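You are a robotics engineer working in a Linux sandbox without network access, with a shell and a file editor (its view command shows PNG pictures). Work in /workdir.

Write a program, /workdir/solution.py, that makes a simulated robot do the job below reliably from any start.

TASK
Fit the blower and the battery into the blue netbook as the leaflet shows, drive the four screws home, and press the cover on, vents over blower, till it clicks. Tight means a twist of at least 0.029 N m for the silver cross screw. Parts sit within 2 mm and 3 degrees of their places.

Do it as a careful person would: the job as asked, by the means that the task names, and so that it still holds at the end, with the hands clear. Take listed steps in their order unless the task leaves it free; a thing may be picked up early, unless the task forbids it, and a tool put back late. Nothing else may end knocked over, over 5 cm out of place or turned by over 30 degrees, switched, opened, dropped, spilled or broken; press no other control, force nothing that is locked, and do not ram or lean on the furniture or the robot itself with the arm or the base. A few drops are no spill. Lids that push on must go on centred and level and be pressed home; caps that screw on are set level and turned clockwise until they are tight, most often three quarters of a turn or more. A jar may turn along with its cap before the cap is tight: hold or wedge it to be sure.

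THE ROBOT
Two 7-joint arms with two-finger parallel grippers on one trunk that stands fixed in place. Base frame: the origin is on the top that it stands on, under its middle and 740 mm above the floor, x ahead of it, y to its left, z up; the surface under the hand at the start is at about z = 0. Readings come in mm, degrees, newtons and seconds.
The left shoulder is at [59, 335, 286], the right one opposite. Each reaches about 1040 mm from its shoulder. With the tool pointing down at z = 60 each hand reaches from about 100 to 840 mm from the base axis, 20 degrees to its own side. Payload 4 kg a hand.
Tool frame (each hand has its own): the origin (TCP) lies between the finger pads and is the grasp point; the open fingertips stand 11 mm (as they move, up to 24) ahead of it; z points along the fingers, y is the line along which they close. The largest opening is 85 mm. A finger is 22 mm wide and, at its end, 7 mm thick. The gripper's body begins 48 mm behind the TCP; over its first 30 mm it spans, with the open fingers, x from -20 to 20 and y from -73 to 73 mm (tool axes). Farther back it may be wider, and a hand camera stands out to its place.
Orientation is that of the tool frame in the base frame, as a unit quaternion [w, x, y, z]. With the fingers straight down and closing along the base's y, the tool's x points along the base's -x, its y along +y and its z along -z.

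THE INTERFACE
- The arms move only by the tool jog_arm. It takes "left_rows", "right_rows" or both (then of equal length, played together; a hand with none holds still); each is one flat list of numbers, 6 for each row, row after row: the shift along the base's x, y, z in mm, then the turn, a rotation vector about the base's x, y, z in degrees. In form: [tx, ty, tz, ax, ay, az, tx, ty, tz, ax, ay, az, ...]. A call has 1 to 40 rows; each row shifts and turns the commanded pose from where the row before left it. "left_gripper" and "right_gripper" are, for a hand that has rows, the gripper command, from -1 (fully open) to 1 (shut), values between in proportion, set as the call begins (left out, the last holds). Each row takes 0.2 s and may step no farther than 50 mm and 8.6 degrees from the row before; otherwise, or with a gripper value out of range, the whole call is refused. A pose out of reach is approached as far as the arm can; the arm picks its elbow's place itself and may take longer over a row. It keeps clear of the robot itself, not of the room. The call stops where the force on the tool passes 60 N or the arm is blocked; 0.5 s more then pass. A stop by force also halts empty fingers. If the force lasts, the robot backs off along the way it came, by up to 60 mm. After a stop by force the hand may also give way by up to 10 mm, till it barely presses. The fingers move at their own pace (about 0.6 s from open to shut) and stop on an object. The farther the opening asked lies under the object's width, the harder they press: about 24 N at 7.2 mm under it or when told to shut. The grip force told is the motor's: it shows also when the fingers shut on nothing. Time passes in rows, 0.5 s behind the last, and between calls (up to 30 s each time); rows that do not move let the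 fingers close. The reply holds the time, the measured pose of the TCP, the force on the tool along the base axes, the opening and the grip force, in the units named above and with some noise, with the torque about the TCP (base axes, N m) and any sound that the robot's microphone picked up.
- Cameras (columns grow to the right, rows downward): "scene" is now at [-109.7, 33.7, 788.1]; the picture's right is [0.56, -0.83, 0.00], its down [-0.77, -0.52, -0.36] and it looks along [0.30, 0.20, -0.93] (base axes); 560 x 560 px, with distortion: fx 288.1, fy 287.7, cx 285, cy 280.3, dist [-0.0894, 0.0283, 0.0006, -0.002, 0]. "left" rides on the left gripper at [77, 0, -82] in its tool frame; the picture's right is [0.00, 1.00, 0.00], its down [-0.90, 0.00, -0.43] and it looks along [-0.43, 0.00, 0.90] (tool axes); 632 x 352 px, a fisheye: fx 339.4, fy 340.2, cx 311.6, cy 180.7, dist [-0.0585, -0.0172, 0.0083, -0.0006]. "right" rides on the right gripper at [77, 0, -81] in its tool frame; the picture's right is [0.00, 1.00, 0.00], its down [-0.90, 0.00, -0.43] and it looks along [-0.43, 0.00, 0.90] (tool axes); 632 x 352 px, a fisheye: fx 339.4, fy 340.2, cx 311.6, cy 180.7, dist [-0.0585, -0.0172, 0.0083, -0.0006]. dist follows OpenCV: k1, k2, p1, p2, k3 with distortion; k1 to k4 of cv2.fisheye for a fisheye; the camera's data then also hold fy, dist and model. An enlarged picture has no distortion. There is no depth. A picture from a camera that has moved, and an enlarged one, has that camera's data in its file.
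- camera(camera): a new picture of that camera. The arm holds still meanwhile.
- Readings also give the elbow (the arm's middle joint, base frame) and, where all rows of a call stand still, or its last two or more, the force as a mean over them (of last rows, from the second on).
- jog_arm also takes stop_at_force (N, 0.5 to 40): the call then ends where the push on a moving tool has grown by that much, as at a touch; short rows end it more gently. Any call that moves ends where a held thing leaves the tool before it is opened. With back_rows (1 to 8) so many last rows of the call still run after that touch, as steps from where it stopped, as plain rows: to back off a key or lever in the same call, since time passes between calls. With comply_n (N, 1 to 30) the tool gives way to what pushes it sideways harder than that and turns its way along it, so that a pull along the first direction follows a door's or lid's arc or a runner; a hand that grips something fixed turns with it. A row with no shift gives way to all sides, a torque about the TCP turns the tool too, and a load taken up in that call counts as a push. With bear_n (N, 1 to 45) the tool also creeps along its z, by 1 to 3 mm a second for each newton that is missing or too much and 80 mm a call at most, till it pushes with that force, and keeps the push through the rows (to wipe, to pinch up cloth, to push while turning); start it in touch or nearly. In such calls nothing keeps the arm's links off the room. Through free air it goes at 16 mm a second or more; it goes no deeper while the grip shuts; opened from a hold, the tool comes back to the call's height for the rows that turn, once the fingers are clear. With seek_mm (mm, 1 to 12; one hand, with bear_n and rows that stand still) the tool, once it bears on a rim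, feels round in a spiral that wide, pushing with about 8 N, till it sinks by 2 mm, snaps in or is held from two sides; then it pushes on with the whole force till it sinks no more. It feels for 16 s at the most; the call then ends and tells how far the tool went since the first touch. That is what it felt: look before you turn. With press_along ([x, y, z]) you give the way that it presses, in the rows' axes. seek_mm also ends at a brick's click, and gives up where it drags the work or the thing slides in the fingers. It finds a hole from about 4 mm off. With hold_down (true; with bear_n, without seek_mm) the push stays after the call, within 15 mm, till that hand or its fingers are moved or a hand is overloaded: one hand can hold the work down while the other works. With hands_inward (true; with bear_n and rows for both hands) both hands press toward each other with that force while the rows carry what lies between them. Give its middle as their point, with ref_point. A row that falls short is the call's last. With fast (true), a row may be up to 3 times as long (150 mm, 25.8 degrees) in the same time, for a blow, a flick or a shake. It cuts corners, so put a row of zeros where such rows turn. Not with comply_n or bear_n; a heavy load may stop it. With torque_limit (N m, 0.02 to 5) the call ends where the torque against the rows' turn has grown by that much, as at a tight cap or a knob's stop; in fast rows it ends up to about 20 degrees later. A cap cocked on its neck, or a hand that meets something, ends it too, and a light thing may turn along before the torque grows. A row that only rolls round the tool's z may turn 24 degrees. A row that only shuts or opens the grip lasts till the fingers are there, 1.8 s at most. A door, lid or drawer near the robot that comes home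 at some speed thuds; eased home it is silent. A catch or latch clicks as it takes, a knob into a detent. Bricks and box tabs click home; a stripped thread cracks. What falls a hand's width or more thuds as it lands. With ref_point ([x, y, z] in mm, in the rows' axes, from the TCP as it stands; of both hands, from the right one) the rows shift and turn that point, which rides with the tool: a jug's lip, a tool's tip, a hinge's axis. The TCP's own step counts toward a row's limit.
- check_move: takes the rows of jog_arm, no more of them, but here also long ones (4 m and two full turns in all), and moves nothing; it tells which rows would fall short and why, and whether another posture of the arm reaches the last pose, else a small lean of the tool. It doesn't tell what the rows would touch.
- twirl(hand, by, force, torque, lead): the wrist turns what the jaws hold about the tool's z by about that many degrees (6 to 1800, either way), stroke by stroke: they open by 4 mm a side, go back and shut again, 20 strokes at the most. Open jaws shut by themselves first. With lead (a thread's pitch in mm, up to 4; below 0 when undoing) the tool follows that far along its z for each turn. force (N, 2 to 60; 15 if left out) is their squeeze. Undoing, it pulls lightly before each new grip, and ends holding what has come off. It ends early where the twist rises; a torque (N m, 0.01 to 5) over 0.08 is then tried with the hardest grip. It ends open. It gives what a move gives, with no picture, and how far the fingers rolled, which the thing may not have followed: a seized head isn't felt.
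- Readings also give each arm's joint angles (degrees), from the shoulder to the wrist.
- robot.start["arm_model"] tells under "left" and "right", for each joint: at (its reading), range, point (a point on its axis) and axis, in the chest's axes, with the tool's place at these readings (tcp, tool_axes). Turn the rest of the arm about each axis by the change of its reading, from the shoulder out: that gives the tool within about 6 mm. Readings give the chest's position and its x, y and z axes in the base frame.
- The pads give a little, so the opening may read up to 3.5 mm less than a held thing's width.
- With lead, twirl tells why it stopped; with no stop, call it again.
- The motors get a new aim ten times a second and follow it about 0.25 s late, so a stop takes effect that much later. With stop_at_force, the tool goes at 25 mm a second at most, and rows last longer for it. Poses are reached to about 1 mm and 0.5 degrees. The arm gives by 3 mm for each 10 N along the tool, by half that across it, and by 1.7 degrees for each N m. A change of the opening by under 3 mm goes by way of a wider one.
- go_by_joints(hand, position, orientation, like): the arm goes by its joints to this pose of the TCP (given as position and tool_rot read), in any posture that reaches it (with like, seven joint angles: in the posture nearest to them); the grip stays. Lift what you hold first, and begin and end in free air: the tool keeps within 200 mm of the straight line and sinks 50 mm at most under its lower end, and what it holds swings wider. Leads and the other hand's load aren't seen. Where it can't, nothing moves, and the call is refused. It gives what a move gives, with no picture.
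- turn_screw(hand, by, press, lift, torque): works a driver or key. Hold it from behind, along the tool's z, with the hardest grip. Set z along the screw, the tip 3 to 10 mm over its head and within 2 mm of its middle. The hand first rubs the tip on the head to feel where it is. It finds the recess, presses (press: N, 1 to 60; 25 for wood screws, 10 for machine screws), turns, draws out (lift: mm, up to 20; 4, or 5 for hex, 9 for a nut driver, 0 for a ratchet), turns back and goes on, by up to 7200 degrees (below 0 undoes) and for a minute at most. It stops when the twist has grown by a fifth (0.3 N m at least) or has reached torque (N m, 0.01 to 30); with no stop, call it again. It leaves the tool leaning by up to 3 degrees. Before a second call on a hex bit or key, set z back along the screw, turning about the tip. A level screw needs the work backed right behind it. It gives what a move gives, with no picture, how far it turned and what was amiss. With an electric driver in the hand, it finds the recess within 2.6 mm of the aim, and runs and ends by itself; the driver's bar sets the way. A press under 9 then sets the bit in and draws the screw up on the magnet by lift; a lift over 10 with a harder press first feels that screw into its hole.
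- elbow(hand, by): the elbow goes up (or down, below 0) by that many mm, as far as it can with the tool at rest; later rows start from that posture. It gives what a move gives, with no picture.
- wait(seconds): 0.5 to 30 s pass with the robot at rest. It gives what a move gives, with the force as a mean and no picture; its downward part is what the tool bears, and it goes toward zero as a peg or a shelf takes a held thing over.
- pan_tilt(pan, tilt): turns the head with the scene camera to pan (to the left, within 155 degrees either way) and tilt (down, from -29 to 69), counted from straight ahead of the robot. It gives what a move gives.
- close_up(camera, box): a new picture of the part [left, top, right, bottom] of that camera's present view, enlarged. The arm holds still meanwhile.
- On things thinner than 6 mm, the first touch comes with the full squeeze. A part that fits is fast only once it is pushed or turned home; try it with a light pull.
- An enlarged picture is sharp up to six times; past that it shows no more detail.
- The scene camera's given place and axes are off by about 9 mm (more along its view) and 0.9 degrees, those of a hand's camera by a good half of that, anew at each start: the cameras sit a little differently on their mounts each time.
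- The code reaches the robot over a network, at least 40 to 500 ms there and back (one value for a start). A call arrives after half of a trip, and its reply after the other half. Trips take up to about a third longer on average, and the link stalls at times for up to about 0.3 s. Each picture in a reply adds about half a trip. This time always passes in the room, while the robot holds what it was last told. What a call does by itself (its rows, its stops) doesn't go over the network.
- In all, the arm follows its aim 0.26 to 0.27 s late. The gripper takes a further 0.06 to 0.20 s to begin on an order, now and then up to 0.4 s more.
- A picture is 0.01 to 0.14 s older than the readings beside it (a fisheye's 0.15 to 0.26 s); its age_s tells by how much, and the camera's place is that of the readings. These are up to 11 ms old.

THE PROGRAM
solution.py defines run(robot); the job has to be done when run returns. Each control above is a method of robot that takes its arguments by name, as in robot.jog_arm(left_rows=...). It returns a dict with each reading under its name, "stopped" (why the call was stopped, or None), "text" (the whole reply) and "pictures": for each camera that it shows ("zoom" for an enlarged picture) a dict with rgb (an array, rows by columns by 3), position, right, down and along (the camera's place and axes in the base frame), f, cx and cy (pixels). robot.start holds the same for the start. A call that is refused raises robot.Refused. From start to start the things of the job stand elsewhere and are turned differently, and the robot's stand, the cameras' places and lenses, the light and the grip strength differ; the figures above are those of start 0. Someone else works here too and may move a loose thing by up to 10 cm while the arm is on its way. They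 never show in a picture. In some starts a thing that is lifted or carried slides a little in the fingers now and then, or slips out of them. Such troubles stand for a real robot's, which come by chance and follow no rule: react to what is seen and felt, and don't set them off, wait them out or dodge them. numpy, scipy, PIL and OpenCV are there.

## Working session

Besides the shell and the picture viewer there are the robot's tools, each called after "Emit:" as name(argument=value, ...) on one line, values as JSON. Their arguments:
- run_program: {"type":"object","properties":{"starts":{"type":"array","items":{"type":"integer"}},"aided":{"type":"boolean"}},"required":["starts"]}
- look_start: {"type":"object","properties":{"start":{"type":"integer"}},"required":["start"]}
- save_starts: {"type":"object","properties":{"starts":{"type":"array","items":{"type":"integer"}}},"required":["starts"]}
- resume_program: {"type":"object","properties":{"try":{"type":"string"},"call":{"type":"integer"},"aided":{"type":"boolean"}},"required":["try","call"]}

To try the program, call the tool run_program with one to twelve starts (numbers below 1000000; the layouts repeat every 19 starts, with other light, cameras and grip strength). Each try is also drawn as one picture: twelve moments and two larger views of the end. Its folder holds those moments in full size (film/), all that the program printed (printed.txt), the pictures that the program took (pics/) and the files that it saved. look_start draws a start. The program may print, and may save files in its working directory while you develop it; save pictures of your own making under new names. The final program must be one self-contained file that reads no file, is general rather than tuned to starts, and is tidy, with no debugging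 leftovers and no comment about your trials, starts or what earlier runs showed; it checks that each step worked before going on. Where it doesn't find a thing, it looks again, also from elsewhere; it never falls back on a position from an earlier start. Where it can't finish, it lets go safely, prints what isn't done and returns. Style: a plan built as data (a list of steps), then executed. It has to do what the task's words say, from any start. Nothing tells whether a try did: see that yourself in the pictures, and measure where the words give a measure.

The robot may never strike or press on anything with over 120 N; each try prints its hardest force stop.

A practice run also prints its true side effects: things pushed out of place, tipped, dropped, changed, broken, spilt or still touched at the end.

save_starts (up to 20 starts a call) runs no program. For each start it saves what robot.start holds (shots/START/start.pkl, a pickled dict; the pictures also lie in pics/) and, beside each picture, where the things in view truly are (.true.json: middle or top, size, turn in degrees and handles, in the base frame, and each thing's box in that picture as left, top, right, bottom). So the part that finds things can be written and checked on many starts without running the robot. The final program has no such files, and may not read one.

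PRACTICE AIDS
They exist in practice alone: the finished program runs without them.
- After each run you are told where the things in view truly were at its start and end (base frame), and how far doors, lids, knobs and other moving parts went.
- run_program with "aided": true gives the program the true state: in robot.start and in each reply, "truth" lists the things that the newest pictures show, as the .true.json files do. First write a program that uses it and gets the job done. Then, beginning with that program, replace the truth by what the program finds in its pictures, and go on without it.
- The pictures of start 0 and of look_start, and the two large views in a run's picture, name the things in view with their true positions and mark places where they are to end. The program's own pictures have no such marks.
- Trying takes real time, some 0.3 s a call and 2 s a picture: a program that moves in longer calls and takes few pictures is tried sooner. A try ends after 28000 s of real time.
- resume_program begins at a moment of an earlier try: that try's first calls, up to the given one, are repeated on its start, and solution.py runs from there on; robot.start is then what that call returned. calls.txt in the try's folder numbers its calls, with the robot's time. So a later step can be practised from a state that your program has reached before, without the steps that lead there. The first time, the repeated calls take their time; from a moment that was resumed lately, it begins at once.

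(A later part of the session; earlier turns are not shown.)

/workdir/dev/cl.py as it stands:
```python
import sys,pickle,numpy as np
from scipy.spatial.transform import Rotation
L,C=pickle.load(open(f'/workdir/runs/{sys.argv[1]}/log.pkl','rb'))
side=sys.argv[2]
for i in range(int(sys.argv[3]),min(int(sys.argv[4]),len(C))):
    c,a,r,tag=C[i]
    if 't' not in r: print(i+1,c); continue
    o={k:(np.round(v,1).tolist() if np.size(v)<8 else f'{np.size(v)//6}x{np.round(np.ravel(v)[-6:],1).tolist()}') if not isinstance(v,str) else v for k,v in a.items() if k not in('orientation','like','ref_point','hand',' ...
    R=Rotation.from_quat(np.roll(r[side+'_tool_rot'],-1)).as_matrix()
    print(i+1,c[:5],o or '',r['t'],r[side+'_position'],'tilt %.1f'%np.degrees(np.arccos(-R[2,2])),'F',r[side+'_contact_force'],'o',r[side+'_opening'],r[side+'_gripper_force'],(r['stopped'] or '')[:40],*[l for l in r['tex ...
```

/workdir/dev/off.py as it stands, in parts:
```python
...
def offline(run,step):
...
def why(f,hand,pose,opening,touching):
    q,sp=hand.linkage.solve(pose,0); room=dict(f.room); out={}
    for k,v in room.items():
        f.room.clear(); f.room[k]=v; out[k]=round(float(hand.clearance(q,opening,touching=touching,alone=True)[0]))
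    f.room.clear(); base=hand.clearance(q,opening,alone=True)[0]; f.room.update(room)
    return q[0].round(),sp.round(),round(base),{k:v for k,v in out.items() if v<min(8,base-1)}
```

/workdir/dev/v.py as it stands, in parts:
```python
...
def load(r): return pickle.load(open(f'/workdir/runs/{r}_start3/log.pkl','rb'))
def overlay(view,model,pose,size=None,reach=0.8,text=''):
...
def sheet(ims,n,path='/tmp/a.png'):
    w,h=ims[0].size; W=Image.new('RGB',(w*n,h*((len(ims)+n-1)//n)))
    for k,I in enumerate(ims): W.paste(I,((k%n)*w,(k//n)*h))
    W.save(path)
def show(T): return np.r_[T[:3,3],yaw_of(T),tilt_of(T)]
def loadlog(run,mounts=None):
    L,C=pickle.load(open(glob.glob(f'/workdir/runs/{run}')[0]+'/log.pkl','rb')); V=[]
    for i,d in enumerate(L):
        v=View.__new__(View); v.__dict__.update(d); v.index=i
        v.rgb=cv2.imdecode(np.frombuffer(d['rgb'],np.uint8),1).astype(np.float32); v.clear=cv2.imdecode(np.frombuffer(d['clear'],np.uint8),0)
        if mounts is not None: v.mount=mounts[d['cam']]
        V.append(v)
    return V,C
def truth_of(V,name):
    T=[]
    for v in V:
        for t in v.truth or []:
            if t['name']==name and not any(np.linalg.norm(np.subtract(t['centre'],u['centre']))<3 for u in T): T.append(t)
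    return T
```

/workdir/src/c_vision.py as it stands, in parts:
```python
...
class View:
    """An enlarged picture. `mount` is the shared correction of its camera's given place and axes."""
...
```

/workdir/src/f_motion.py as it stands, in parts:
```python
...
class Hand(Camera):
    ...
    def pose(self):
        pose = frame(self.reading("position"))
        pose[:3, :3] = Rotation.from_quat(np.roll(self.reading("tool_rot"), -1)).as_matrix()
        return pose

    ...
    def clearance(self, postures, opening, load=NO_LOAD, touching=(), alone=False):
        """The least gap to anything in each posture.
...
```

View /tmp/a.png

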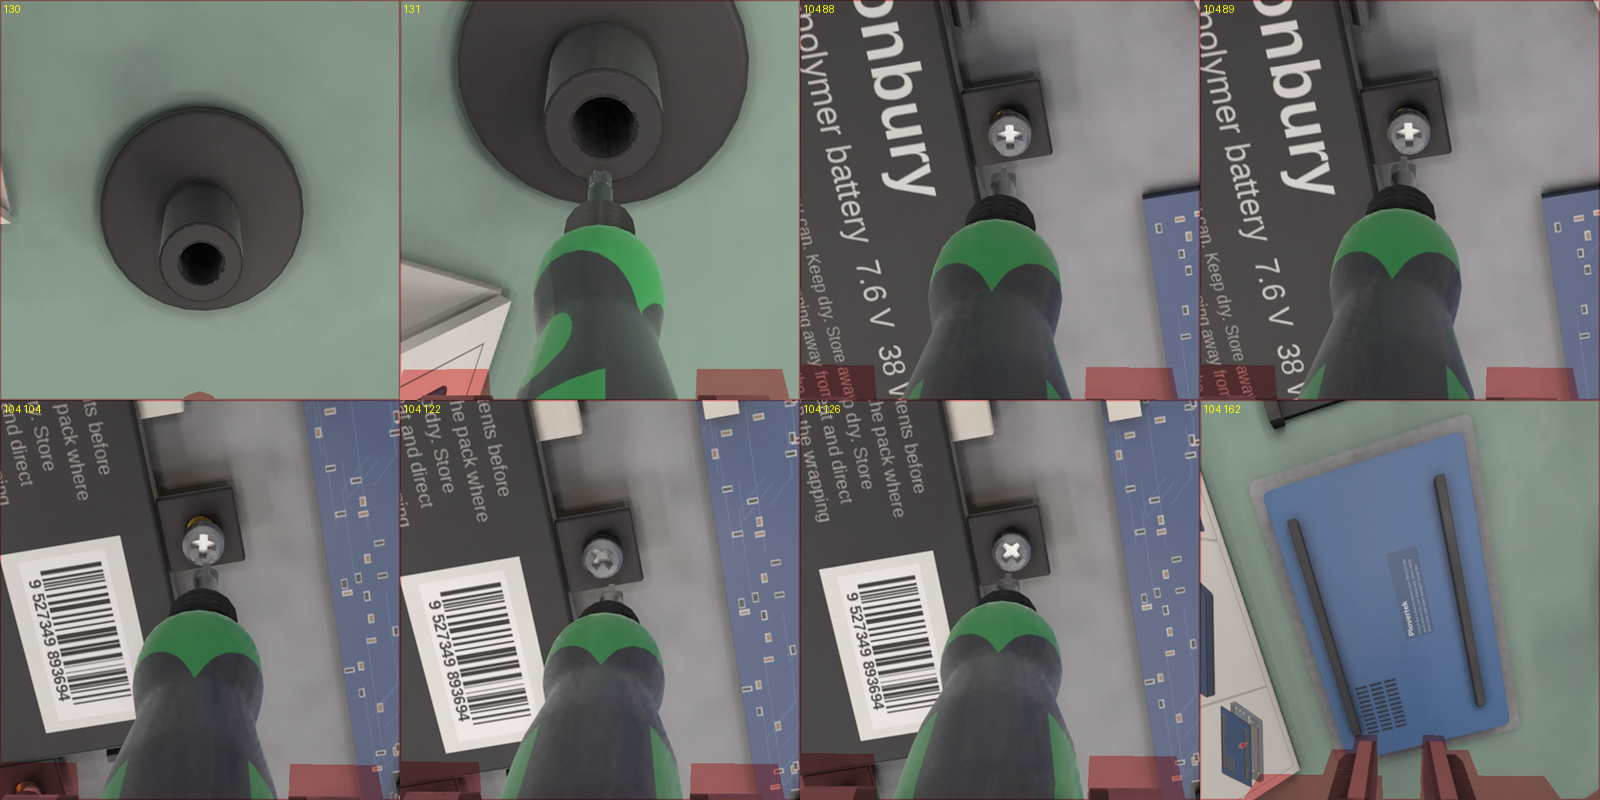

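```bash
cd /workdir && sed -n '/^\[9[5-9] /,/^\[12[5-9] /p' runs/038_start118/trace.txt | grep -v screw_heads | cut -c1-200 | tail -22; sed -n '/^\[17[5-9] /,/^\[19[0-9] /p' runs/038_start118/trace.txt | cut -c1-160 | head -12; grep -h "hold blower\|jog {'.*gripper': 1.0}.* open 4[89]\|open 5[01]" runs/038_start{101,102,103,104,105,106,108,110,111,116,3}/trace.txt | grep "hold\|': 1.0" | cut -c1-150 | head -40; cd dev; python3 - <<'E'
from v import *
V,C=loadlog('038_start118')
ims=[overlay(V[i],None,None,400,text=str(i)) for i in (34,35,36,37)]
sheet(ims,4)
E
```

```text
[95 p34 t165]   take screw 5 -> True
[98 p34 t171]   feel [220.0, -100.0, 0.0, 0.0, 0.0] 8 -> 0.90
[99 p34 t172]   jog {'left_gripper': 0.619718309859155} [220.1, -99.4, 0.8, -29.8, 0.1] j3,7 [-2.0, 48.0] open 15.9 [-0.1, 0.2, 0.2] [0.0, 0.01, 0.0] 
[100 p34 t173]   best_grasp blower -> Grasp(left [0.0, 17.5, 23.9, -90.0, 0.0] [61.0, 41.0, 0.0, 110.0, -0.0, 30.0, -33.0] 23)
[100 p34 t173]   use left -> left
[103 p35 t176]   search BLOWER [p34] -> Fit([252.4, -38.0, 0.0, -118.3, 0.0] 0.98 0.94)
[103 p35 t176]   best_grasp blower -> Grasp(left [-0.0, 17.5, 23.9, -90.0, 0.0] [61.0, 40.0, 0.0, 110.0, -0.0, 30.0, -33.0] 23)
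[103 p35 t176]   best_grasp blower -> Grasp(left [-0.0, 17.5, 23.9, -90.0, 0.0] [61.0, 40.0, 0.0, 110.0, -0.0, 30.0, -33.0] 23)
[104 p35 t179]   jog {'left_gripper': -0.47887323943661975} [251.8, 23.0, 84.3, -90.1, 170.0] j3,7 [-3.0, 51.0] open 62.8 [-0.5, -1.0, 0.8] [0.01, -0.01, -0.02] 
[108 p36 t186]   fit_lying BLOWER [p34 p35] -> Fit([252.5, -37.9, -0.8, -118.4, 0.3] 0.98 0.95)
[108 p36 t186]   measure BLOWER [p35] -> Fit([252.5, -37.9, -0.8, -118.4, 0.3] 0.95 0.94)
[110 p36 t191]    TRUE netbook blower [253.0, -38.0, 7.0] -119.0 8 
[111 p36 t191]   jog {'left_gripper': 1.0} [268.0, -47.0, 24.9, -28.5, 179.9] j3,7 [1.0, -32.0] open 49.7 [-0.4, -0.6, 4.7] [-0.07, 0.11, -0.02] 
[111 p36 t191]   hold blower [-17.9, -0.6, 25.7, 89.9, 179.8] -> None
[112 p36 t192]   take blower -> True
[118 p37 t202]   measure BLOWER [p36] -> Fit([279.2, 433.9, 42.5, -88.4, 5.9] 0.52 0.69)
[118 p37 t202]   measure BLOWER [p36] -> Fit([278.8, 434.9, 44.7, -90.4, 3.9] 0.93 0.66)
[118 p37 t202]   hold blower [-17.7, -0.8, 21.3, 89.8, 176.0] -> None
[118 p37 t202]   measure NETBOOK [p36] -> Fit([234.1, 351.2, 0.0, -90.4, 0.0] 0.87 0.41)
[120 p37 t208]   feel [278.3, 435.9, 10.0, -90.4, 0.0] 10 -> 2.16
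[125 p37 t212]   feel [279.0, 435.9, 10.0, -90.4, 0.0] 4.16 -> 3.77
[175 p37 t268] TROUBLE Trouble("the blower doesn't go into its bay") at fit_part
[176 p37 t269] STEP 1 fit the blower
[179 p38 t271]   measure BLOWER [p37] -> Fit([278.7, 436.0, 40.2, -90.6, 0.7] 0.96 0.66)
[179 p38 t271]   measure BLOWER [p37] -> Fit([278.7, 436.0, 40.2, -90.6, 0.7] 0.96 0.66)
[179 p38 t271]   hold blower [-17.4, -0.9, 20.9, 90.2, 175.2] -> None
[179 p38 t271]   measure NETBOOK [p37] -> Fit([234.9, 351.6, 0.0, -90.5, 0.0] 0.78 0.46)
[181 p38 t275]   feel [279.3, 436.2, 10.0, -90.5, 0.0] 10 -> 6.26
[186 p38 t280]   feel [280.0, 436.2, 10.0, -90.5, 0.0] 8.26 -> 5.86
[188 p38 t283]   feel [279.6, 436.8, 10.0, -90.5, 0.0] 7.86 -> 5.86
[191 p38 t286]   feel [278.9, 436.8, 10.0, -90.5, 0.0] 7.86 -> 6.56
[91 p33 t188]   jog {'left_gripper': 1.0} [254.5, -89.4, 25.2, -56.0, 172.1] j3,7 [-1.0, -8.0] open 48.7 [0.1, -0.3, 0.0] [0.0, -0.03, -0.02] 
[91 p33 t188]   hold blower [-17.6, -0.0, 27.9, 90.0, 172.1] -> None
[100 p34 t210]   hold blower [-16.4, 0.1, 30.7, 90.0, 167.8] -> None
[124 p37 t266]   jog {'right_gripper': 1.0} [257.1, 71.5, 36.6, -0.5, 160.0] j3,7 [-1.0, -40.0] open 51.8 [-0.1, 0.7, 0.3] [-0.01, 0.03, 0.01] 
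[182 p45 t375]   jog {'right_gripper': 1.0} [183.7, 293.1, 38.2, 90.1, 159.6] j3,7 [-1.0, 23.0] open 51.9 [-0.8, -2.6, 8.0] [-0.1, 0.18, 0.05] 
[88 p33 t167]   jog {'left_gripper': 1.0} [290.3, -54.6, 24.1, -158.6, 179.9] j3,7 [2.0, 102.0] open 49.0 [0.7, -0.2, 0.8] [0.02, 0.04, 0.01] 
[88 p33 t167]   hold blower [17.6, -0.3, 24.1, -90.1, 179.9] -> None
[95 p34 t178]   hold blower [17.7, 0.3, 25.1, -90.3, 179.0] -> None
[118 p37 t233]   jog {'right_gripper': 1.0} [292.3, 94.2, 33.8, -176.8, 180.0] j3,7 [-5.0, 118.0] open 51.8 [0.0, 0.3, 1.1] [0.02, -0.01, -0.04] 
[89 p33 t163]   jog {'left_gripper': 1.0} [335.7, -74.3, 24.0, 4.5, 179.4] j3,7 [1.0, -58.0] open 49.5 [0.8, -0.7, -0.7] [0.03, 0.0, -0.02] 
[89 p33 t163]   hold blower [-17.2, 0.2, 23.6, 90.2, 179.9] -> None
[111 p37 t205]   jog {'left_gripper': 1.0} [429.3, 315.0, 26.8, 176.8, 174.2] j3,7 [-20.0, 140.0] open 49.3 [0.0, 0.5, 1.0] [-0.01, -0.01, -0.01] 
[111 p37 t205]   hold blower [18.4, -0.1, 23.0, -90.0, 171.9] -> None
[130 p40 t239]   jog {'left_gripper': 1.0} [369.8, 359.0, 48.4, -1.0, 167.4] j3,7 [-5.0, 2.0] open 49.3 [0.0, -0.2, 0.3] [-0.02, -0.01, 0.0] 
[130 p40 t239]   hold blower [-17.5, 0.4, 24.3, 89.9, 179.8] -> None
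[136 p41 t246]   hold blower [-17.8, 0.0, 24.9, 90.0, 178.4] -> None
[72 p28 t136]   jog {'right_gripper': 1.0} [335.5, -433.1, 23.4, 100.3, 179.9] j3,7 [-0.0, 120.0] open 48.9 [0.7, 0.8, 0.0] [0.03, 0.02, 0.01] 
[72 p28 t136]   hold blower [17.7, -0.3, 23.4, -90.1, 179.9] -> None
[79 p29 t148]   hold blower [18.3, 0.2, 23.6, -90.0, 179.8] -> None
[69 p28 t119]   jog {'right_gripper': 1.0} [296.1, -173.0, 23.5, -22.5, 179.8] j3,7 [-1.0, -58.0] open 49.0 [-1.0, 0.5, 0.1] [-0.03, 0.01, -0.01] 
[69 p28 t119]   hold blower [-18.0, -0.1, 23.5, 90.1, 179.8] -> None
[77 p29 t130]   hold blower [-17.7, 0.1, 23.6, 90.3, 179.5] -> None
[97 p32 t171]   jog {'right_gripper': 1.0} [309.9, -21.8, 34.4, 177.5, 180.0] j3,7 [-3.0, 123.0] open 51.8 [-0.8, -0.4, 2.1] [-0.03, 0.01, 0.04] 
[67 p28 t115]   jog {'right_gripper': 1.0} [235.4, -129.1, 23.5, 88.1, 179.7] j3,7 [-1.0, 33.0] open 49.1 [0.1, -0.6, 0.0] [0.01, -0.01, -0.04] 
[67 p28 t115]   hold blower [17.3, -0.2, 24.0, -90.1, 179.7] -> None
[74 p29 t125]   hold blower [17.7, 0.3, 24.3, -89.6, 179.7] -> None
[120 p36 t221]   jog {'left_gripper': 1.0} [42.7, -88.9, 27.6, -73.1, 164.0] j3,7 [-1.0, -13.0] open 49.5 [0.6, -0.2, 3.1] [0.05, -0.06, 0.0] 
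[120 p36 t221]   hold blower [18.3, -0.2, 23.5, -90.1, 164.0] -> None
[126 p37 t232]   hold blower [17.1, 0.2, 21.6, -88.6, 163.1] -> None
[94 p33 t196]   jog {'left_gripper': 1.0} [226.3, 78.7, 24.9, -34.6, 179.8] j3,7 [-0.0, -22.0] open 48.9 [-0.1, -0.4, -0.2] [0.0, -0.02, 0.01] 
[94 p33 t196]   hold blower [17.5, -0.4, 24.9, -90.2, 179.8] -> None
[102 p34 t212]   hold blower [17.5, -0.2, 25.5, -89.7, 177.0] -> None
[116 p36 t264]   jog {'left_gripper': 1.0} [255.0, 30.2, 24.2, -179.7, 179.8] j3,7 [-3.0, 118.0] open 49.4 [0.4, 0.1, 0.0] [0.03, -0.02, 0.0] 
[116 p36 t264]   hold blower [16.9, -0.1, 24.2, -89.8, 179.8] -> None
[123 p37 t289]   hold blower [17.0, -0.2, 24.7, -90.0, 179.6] -> None
[72 p28 t136]   jog {'right_gripper': 1.0} [242.8, -67.9, 24.7, 177.5, 179.8] j3,7 [-2.0, 117.0] open 48.5 [-0.8, -0.6, 2.0] [0.02, 0.0, 0.01] 
[72 p28 t136]   hold blower [17.9, -0.6, 24.7, -90.2, 179.8] -> None
[80 p29 t148]   hold blower [17.8, -0.2, 25.1, -89.8, 179.7] -> None
[101 p32 t182]   jog {'right_gripper': 1.0} [220.8, 34.4, 33.8, 172.0, 179.9] j3,7 [-0.0, 106.0] open 51.8 [0.2, 0.2, -0.3] [0.0, -0.04, 0.01] 
[73 p28 t131]   jog {'right_gripper': 1.0} [310.7, -360.7, 27.2, 108.8, 164.1] j3,7 [-6.0, 152.0] open 49.8 [0.7, 0.6, 2.9] [-0.01, -0.12, 0.0] 
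```

View /tmp/a.png

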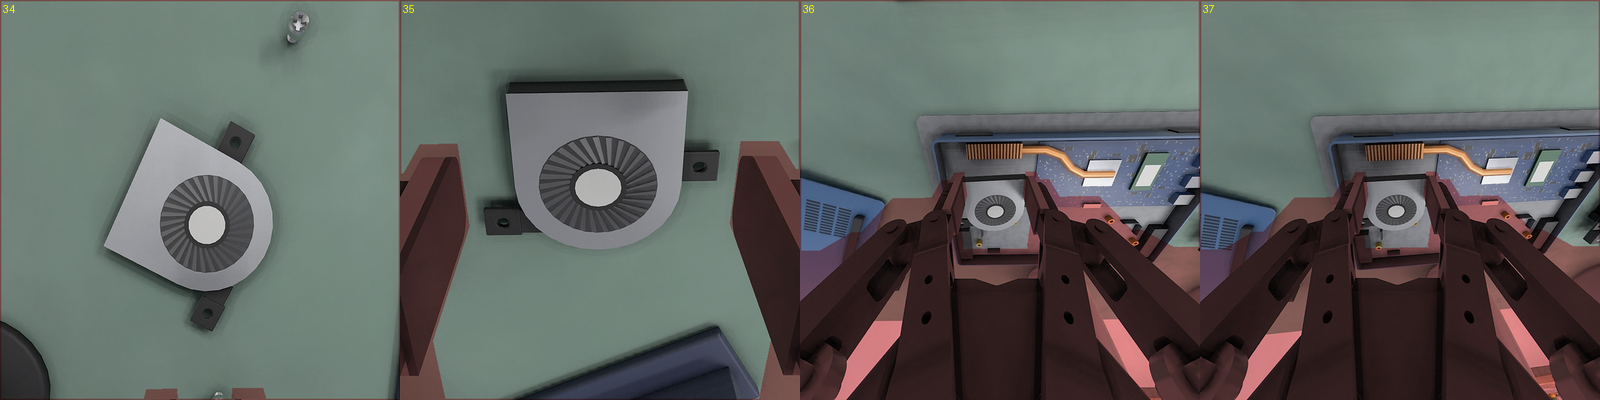

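```bash
cd /workdir && sed -n 60,148p src/b_models.py; cd dev; python3 cl.py 038_start118 left 108 112;  python3 cl.py 038_start118 left 118 126
```

```text
    def edges(self, eye):
        """The edge points as seen from `eye` (in the thing's axes), and which of them show."""
        points = self.points.copy()
        facing = np.sum(self.normals * (eye - points), 1) > 0
        points[facing, 2] = self.bottoms[facing]
        rays = eye - points
        shown = np.full(len(points), eye[2] > points[:, 2].max())
        outside = points + 0.5 * self.normals
        for index, (part, raster) in enumerate(zip(self.parts, self.rasters)):
            if part.bottom is None:
                continue
            for height in np.linspace(part.bottom, part.top, 3):
                rise = np.maximum(height - points[:, 2], 0)
                crossing = outside + rays * (rise / np.maximum(rays[:, 2], 1))[:, None]
                column, row = np.clip(np.round(crossing[:, :2] / self.grain + 401), 0, 802).astype(int).T
                shown &= ~(raster[row, column] & (self.owners < index) & (part.top > points[:, 2] + 0.05))
        return points, shown

    def painted(self, yaw, scale):
        """The thing from above, `scale` mm a pixel, and the pixels that belong to it or its edge."""
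        half, fine = int(self.radius / scale) + 4, 3
        size = (2 * half + 1) * fine
        image, mask = np.full((size, size, 3), MAT, np.uint8), np.zeros((size, size), np.uint8)
        for part in self.parts:
            outline = part.outline @ flat(yaw=yaw)[:2, :2].T * fine / scale + (size - 1) / 2
            cv2.fillPoly(image, [np.round(outline).astype(np.int32)], part.colour)
            cv2.fillPoly(mask, [np.round(outline).astype(np.int32)], 1)
        image = cv2.resize(image, (2 * half + 1,) * 2, interpolation=cv2.INTER_AREA)
        return image, cv2.dilate(mask[1::fine, 1::fine], np.ones((5, 5), np.uint8))


HOLES = ((-107, -60), (-60, -17), (60, -17), (107, -60))
TABS = [(u, v + 50) for u, v in HOLES]

NETBOOK = Model([
    Part(rect(-139.9, 139.9, -94.9, 94.9, 6), 24, BLUE, BLUER, 4.5),
    Part(rect(-137.8, 137.8, -92.8, 92.8, 4), 23.6, BLACK, WARMER),
    Part(rect(-133, 133, -89, 89), 10, GREY),
    Part(rect(-40, 133, 4, 88), 12.6, BLUE, BLUER),
    Part(rect(-110, -58, 75, 90), 20, COPPER),
    Part(rect(12, 44, 36, 68), 14.8, SILVER, LIGHTER),
    Part(rect(66, 88, 30, 74), 15, MAT),
    Part(rect(68.9, 85.1, 35.9, 62.1), 15.6, WHITE, LIGHTER),
    Part(rect(19.9, 40.1, 4.9, 11.1), 15.6, WHITE, LIGHTER),
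    *[Part(rect(119.9, 135.1, v - 7.1, v + 7.1), 18.1, WHITE, LIGHTER) for v in (18, 42, 66)],
    *[Part(rect(u - 9, u + 9, -88, -29), 18, BLACK) for u in (-125, 125)],
    *[Part(disc(u, v, 4.2), 16.4, BRASS, WARMER) for u, v in HOLES],
], level=16, spacing=5)

BLOWER = Model([
    Part(rect(24, 35.7, -4.1, 6.1), 4.9, BLACK, DARKER, 4.3),
    Part(rect(-35.7, -16, -24.1, -13.9), 4.9, BLACK, DARKER, 4.3),
    Part(disc(30, 1, 2), 4.9, MAT),
    Part(disc(-30, -19, 2), 4.9, MAT),
    Part(np.vstack([disc(0, -3, 24.45, 180, 360), [[24.45, 27.8], [-24.45, 27.8]]]), 8.2, SILVER, ANYHOW, 0.9),
    Part(disc(0, -3, 17.45), 8.3, (70, 70, 72), DARKER),
    Part(disc(0, -3, 6.8), 9, WHITE, LIGHTER),
], level=8, spacing=2)

BATTERY = Model([
    *[Part(around(u, v, 7), 8, BLACK, DARKER, 7.2) for u, v in TABS],
    *[Part(disc(u, v, 2.25), 7.8, MAT, LIGHTER) for u, v in TABS],
    Part(rect(20.5, 39.5, 26, 34), 7, WHITE),
    Part(rect(-99.8, 99.8, -25.85, 25.85), 9, BLACK, DARKER, -0.5),
    Part(rect(58, 94.4, -3.35, 18.7), 9.7, WHITE, LIGHTER),
], level=10, spacing=3)

STRIPS = (73.7, -66.1)
COVER = Model([
    Part(rect(-139.9, 139.9, -94.9, 94.9, 8), 5.4, BLUE, BLUER, 3),
    *[Part(rect(u - 1.35, u + 1.35, v - 6.45, v + 6.45), 6.5, BLACK, DARKER)
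      for u in np.linspace(-110.8, -58.8, 11) for v in (24, 40, 56)],
    Part(rect(-22, 60, -33, -4), 6, (45, 70, 110)),
    *[Part(rect(-109.7, 109.7, v - 4.9, v + 4.9, 2), 12.6, BLACK, WARMER, 7) for v in STRIPS],
], level=6, spacing=5)

DRIVER = Model([
    Part(disc(0, 0, 8.5), 39.7, GREEN, GREENER),
    Part(disc(0, 0, 8.6), 52, GREEN, None, 40.5),
    Part(disc(0, 0, 8.6), 127, GREEN, None, 52),
], level=128, spacing=0.7, round_=True)

FOOT = Model([
    Part(disc(0, 0, 29.9), 5.2, BLACK, DARKER, 0.4),
    Part(disc(0, 0, 11), 39, BLACK, None, 5.2),
], level=4, spacing=3, round_=True)

SCREW = Model([Part(disc(0, 0, 3.05), 12, SILVER, ANYHOW)], level=12, spacing=0.5, round_=True)
109 jog_a {'left_rows': '9x[0.0, 0.0, -2.9, 0.0, 0.0, 0.0]', 'stop_at_force': 4} 188.3 [267.5, -46.2, 27.2] tilt 0.3 F [-0.3, 0.1, -0.8] o 62.8 0.1 
110 go_by  189.1 [267.6, -46.7, 23.2] tilt 0.3 F [-0.2, -0.7, 0.2] o 62.8 0.1 
111 jog_a {'left_rows': [0.0, 0.0, 0.0, 0.0, 0.0, 0.0], 'left_gripper': 1.0} 190.8 [268.0, -47.0, 24.9] tilt 0.1 F [-0.4, -0.6, 4.7] o 49.7 42.4 
112 go_by  191.8 [268.1, -46.9, 55.0] tilt 0.2 F [-0.4, -0.2, 0.2] o 49.7 42.8 
119 go_by  204.1 [296.1, 436.1, 40.8] tilt 4.0 F [0.4, -0.3, -0.2] o 49.5 41.6 
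120 jog_a {'left_rows': '22x[0.0, 0.0, -0.6, 0.0, 0.0, 0.0]', 'stop_at_force': 3} 207.6 [295.5, 435.9, 33.4] tilt 4.0 F [-0.3, -0.5, 0.7] o 49.5 41.7 stopped in row 15 (left hand): the force
121 go_by  208.4 [295.4, 436.0, 35.0] tilt 4.0 F [-0.9, -1.2, 0.1] o 49.5 41.7 
122 go_by  209.3 [295.6, 435.9, 34.9] tilt 4.0 F [-1.5, 0.5, 0.7] o 49.5 41.4 
123 go_by  210.1 [296.3, 436.7, 36.0] tilt 4.1 F [-3.5, 0.4, 0.9] o 49.5 41.8 
124 go_by  210.9 [296.4, 436.6, 35.8] tilt 4.0 F [-3.5, -1.0, 2.3] o 49.5 42.0 
125 jog_a {'left_rows': '12x[0.0, 0.0, -0.6, 0.0, 0.0, 0.0]', 'stop_at_force': 3} 212.3 [296.2, 436.5, 34.8] tilt 4.0 F [-2.8, 0.1, 0.7] o 49.5 41.6 stopped in row 4 (left hand): the force 
126 go_by  213.1 [296.9, 436.7, 36.4] tilt 3.9 F [-0.6, 1.2, -0.1] o 49.5 42.1 
```

```bash
cd /workdir && cat src/d_finding.py; cd dev; cat > t1.py <<'E'
from off import *
L,C=pickle.load(open('/workdir/runs/038_start102/log.pkl','rb'))
f=offline('038_start102',6); f.link.now=[c[2] for c in C if 'left_position' in c[2]][-1]
for h in f.hands.values(): print(h.side,h.posture,h.pose[:3,3],h.clearance(h.posture,h.opening))
h=f.hands['left']; print(why(f,h,h.pose,h.opening,()))
E
python3 t1.py 2>&1 | tail -4
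```

```text
# ---------------------------------------------------------------- finding screws

Sighting = namedtuple("Sighting", "pose ring cross")


def fourfold(image, centre, scale):
    """How much of the pattern round this pixel repeats with each quarter turn."""
    rings = np.multiply.outer(np.arange(1.2, 2.2, 0.15), np.exp(2j * np.pi * np.arange(48) / 48)) / scale
    samples = cv2.remap(image, np.float32(centre[0] + rings.real), np.float32(centre[1] + rings.imag), cv2.INTER_LINEAR)
    power = (np.abs(np.fft.rfft(samples) / 48) ** 2).mean(0)
    return power[4::4].sum() / (power[2:].sum() + 0.012 ** 2)


def screw_heads(views, middle, radius, base, count=1):
    """Where a round head with a cross in it shows, for screws that stand at the height `base`."""
    scale = 0.1 if radius < 20 else 0.22
    chart = Chart(views, middle[:2] - radius - 4, middle[:2] + radius + 4, base + SCREW.level, scale)
    if not chart.seen.any():
        return []
    image = cv2.GaussianBlur(shades(chart.rgb), (0, 0), max(0.7, 0.16 / scale)) * np.float32((1, 2, 4))
    slopes = (cv2.Sobel(image, -1, 1, 0) + 1j * cv2.Sobel(image, -1, 0, 1)) / (8 * scale)
    power = (np.abs(slopes) ** 2).sum(-1) + 0.05 ** 2
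    weight, direction = power ** 0.25, (slopes ** 2).sum(-1) / power
    steps = np.arange(-int(4.5 / scale), int(4.5 / scale) + 1) * scale
    offsets = steps + 1j * steps[:, None]

    def gather(values, kernel):
        return cv2.filter2D(values.astype(np.float32), -1, kernel.astype(np.float32))

    rim, outward = np.exp(-((np.abs(offsets) - 3.1) / 0.5) ** 2), np.exp(2j * np.angle(offsets))
    ring = (gather(weight * direction.real, rim * outward.real)
            + gather(weight * direction.imag, rim * outward.imag)) / gather(weight, rim)
    ring *= cv2.erode(chart.seen.astype(np.uint8), np.ones((int(5 / scale),) * 2), borderValue=0)
    return [Sighting(flat(*chart.place((column, row)), base), value, fourfold(image[..., 0], (column, row), scale))
            for column, row, value in peaks(ring, 5 / scale, count, 0.45)]


def is_screw(head):
    return head.ring > 0.7 and head.cross > 0.22


def screw_shows(view, pose):
    """Does a screw stand at this pose? From a slant it is its shank that stands out."""
    heads = screw_heads([view], pose[:3, 3], 4, pose[2, 3])
    shank, beside = (shades(view.sample(apply(pose, points)[None])[0][0]) for points in
                     (corners(range(-2, 3), range(-2, 3), (3,)), np.c_[disc(0, 0, 8), np.full(25, 3)]))
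    return bool(heads and heads[0].ring > 0.6) or np.mean(length(shank - np.median(beside, 0)) > 0.2) > 0.2


# ---------------------------------------------------------------- the table and what stands on it

def table_pixels(chart):
    """Where the chart shows the bare green table."""
    tint = cv2.GaussianBlur(shades(chart.rgb), (0, 0), 0.8)
    greenish = chart.seen & (tint[..., 2] > 0.08) & (tint[..., 2] < 0.5)
    usual = np.median(tint[greenish], 0) if greenish.any() else np.zeros(3)
    return chart.seen & np.all(np.abs(tint - usual) < (0.9, 0.25, 0.45 * usual[2]), -1)


def balanced(views):
    """One camera's views, with their colours scaled so that the table looks as it does to the others."""
    views = list(filter(None, views))
    chart = Chart(views, (-80, -700), (600, 750), 0, 5)
    table = chart.rgb[table_pixels(chart)]
    for view in views if len(table) else ():
        view.rgb *= MAT / np.median(table, 0)
    return views


def morph(mask, operation, size):
    kernel = cv2.getStructuringElement(cv2.MORPH_ELLIPSE, (2 * int(size) + 1,) * 2)
    return cv2.morphologyEx(mask.astype(np.uint8), operation, kernel) > 0


def patches(chart, mask, least, most=np.inf):
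    """The outlines, on the table, of the mask's patches whose area lies within these bounds."""
    outlines, _ = cv2.findContours(mask.astype(np.uint8), cv2.RETR_EXTERNAL, cv2.CHAIN_APPROX_SIMPLE)
    return [chart.place(outline[:, 0]).astype(np.float32) for outline in outlines
            if least < cv2.contourArea(outline) * chart.scale ** 2 < most]


def specks(views, low, high, blocks):
    """The places of screw-sized things that lie by themselves on the table, outside these boxes."""
    chart = Chart(views, low, high, 9, 0.5)
    table = table_pixels(chart)
    other = morph(~table, cv2.MORPH_CLOSE, 2) & ~chart.shadow(blocks)
    found = []
    for outline in patches(chart, other, 9, 130):
        middle, radius = cv2.minEnclosingCircle(outline)
        if radius < 10 and chart.at(table, disc(*middle, radius + 2)).mean() > 0.7:
            found.append(np.array(middle))
    return found


def leaflet_box(chart, table, hull):
    """The leaning board whose foot is the hull's longest side that faces the robot."""
    left, right = max(zip(hull, np.roll(hull, -1, 0)), key=lambda side: (side[0] - side[1])[1] - 2.5 * np.ptp(side, 0)[0])
    along = unit(left - right)
    on_line = hull[np.abs((hull - right) @ (along[1], -along[0])) < 9] @ along - right @ along
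    ends = np.array([on_line.min(), on_line.max()])
    free = chart.at(table, right + np.outer(ends + (-14, 14), along))
    ends += max(0, 420 - np.ptp(ends)) * np.where(free, 0, (-1, 1))
    foot = flat(*right, 0, np.degrees(np.arctan2(-along[0], along[1])))
    return box(foot @ frame(turn=(0, 19, 0)), (0, 200), ends, (-100, 285))


class Terrain:
    """The cells of the table that are taken. Small patches count as low things, large ones as tall."""

    LOW, HIGH, SCALE = (-120, -1100), (900, 1200), 2

    def __init__(self, chart, taken):
        self.chart, self.tall = chart, morph(morph(taken, cv2.MORPH_OPEN, 27), cv2.MORPH_DILATE, 14)
        self.mark(taken)

    def mark(self, taken):
        self.taken = taken
        self.layers = [(self.SCALE * cv2.distanceTransform(np.uint8(~mask), cv2.DIST_L2, 5), height)
                       for mask, height in ((taken, 22), (morph(taken & self.tall, cv2.MORPH_DILATE, 6), 80))]

    def add(self, outline):
        self.mark(self.taken | self.chart.filled(outline))

    def carve(self, view):
        """Free the cells in which a picture shows the bare table."""
        bare = table_pixels(Chart([view], self.LOW, self.HIGH, 0, self.SCALE))
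        self.mark(morph(self.taken & ~bare, cv2.MORPH_OPEN, 2))

    def distance(self, points):
        return np.min([np.hypot(self.chart.at(gaps, points), np.maximum(np.asarray(points)[..., 2] - height, 0))
                       for gaps, height in self.layers], 0)


def surroundings(views, known):
    """The walls, the leaflets and whatever else stands on the table besides the `known` boxes."""
    chart = Chart(views, Terrain.LOW, Terrain.HIGH, 0, Terrain.SCALE)
    table = table_pixels(chart)
    top = np.vstack([patch for patch in patches(chart, morph(table, cv2.MORPH_OPEN, 6), 20000) if patch[:, 0].min() < 400])
    far, right, left = top[top[:, 1] > -200, 0].max(), top[:, 1].min(), top[:, 1].max()
    walls = [box(flat(), (far, 3000), (-3000, 3000), (0, 3000)), box(flat(), (-3000, 3000), (left, 3000), (0, 3000))]
    (_, r0), (c1, r1) = chart.cell([(0, right + 30), (far - 30, left - 30)]).astype(int)
    busy = np.zeros_like(table)
    busy[r0:r1, :c1] = (morph(chart.seen, cv2.MORPH_ERODE, 10) & ~table)[r0:r1, :c1]
    busy &= ~morph(chart.shadow(known), cv2.MORPH_DILATE, 4)
    tint = shades(chart.rgb) - np.median(shades(chart.rgb[table]), 0)
    paper = busy & (tint[..., 0] > 0) & (np.abs(tint[..., 1]) < 0.35)
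    leaflets = []
    for outline in patches(chart, morph(morph(paper, cv2.MORPH_CLOSE, 2), cv2.MORPH_OPEN, 1), 20000):
        hull = cv2.convexHull(outline)[:, 0]
        if hull[:, 0].min() > 200:
            leaflets.append(leaflet_box(chart, table, hull))
            busy &= ~morph(chart.filled(hull), cv2.MORPH_DILATE, 5)
    return {"walls": walls, "leaflets": leaflets, "clutter": [Terrain(chart, morph(busy, cv2.MORPH_OPEN, 2))]}
right [ -0.7 -25.    0.5  45.1  -1.3  59.9 -69.2] [ 294.8 -329.8 1016.2] [20.27]
left [ 90.6  50.9 -48.8  58.5  55.3  78.  105.9] [ -91.2 -318.3  235.1] [20.27]
(array([110.,  43.,   0.,  60.,  17.,  65., 124.]), array([51.]), 21, {'trunk': -23})
```

```bash
cd /workdir/dev; cat > t2.py <<'E'
from v import *
ims=[]
for s,a in (('102',56),('103',53),('3',57)):
    V,C=loadlog('038_start'+s)
    ims+=[overlay(V[i],None,None,330,text=f'{s} {i}') for i in range(a+1,a+6)]
sheet(ims,5)
E
python3 t2.py
```

```text
bash:  5735 Killed                     python3 t2.py
```

```bash
cd /workdir/dev; python3 - <<'E'
s=open('v.py').read()
a=s.index('def loadlog'); b=s.index('def truth_of')
s=s[:a]+'''class Lazy:
    def __init__(s,L,mounts): s.L,s.mounts=L,mounts
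    def __len__(s): return len(s.L)
    def __getitem__(s,i):
        if isinstance(i,slice): return [s[k] for k in range(len(s.L))[i]]
        d=s.L[i]; v=View.__new__(View); v.__dict__.update(d); v.index=i
        v.rgb=cv2.imdecode(np.frombuffer(d['rgb'],np.uint8),1).astype(np.float32); v.clear=cv2.imdecode(np.frombuffer(d['clear'],np.uint8),0)
        if s.mounts is not None: v.mount=s.mounts[d['cam']]
        return v
def loadlog(run,mounts=None):
    L,C=pickle.load(open(glob.glob(f'/workdir/runs/{run}')[0]+'/log.pkl','rb')); return Lazy(L,mounts),C
'''+s[b:]
open('v.py','w').write(s)
E
python3 t2.py; du -sh ../runs; df -h /workdir | tail -1; free -g | head -2
```

```text
3.3G	../runs
/dev/vda        252G  4.8G   77G   6% /
               total        used        free      shared  buff/cache   available
Mem:               3           0           3           0           0           3
```

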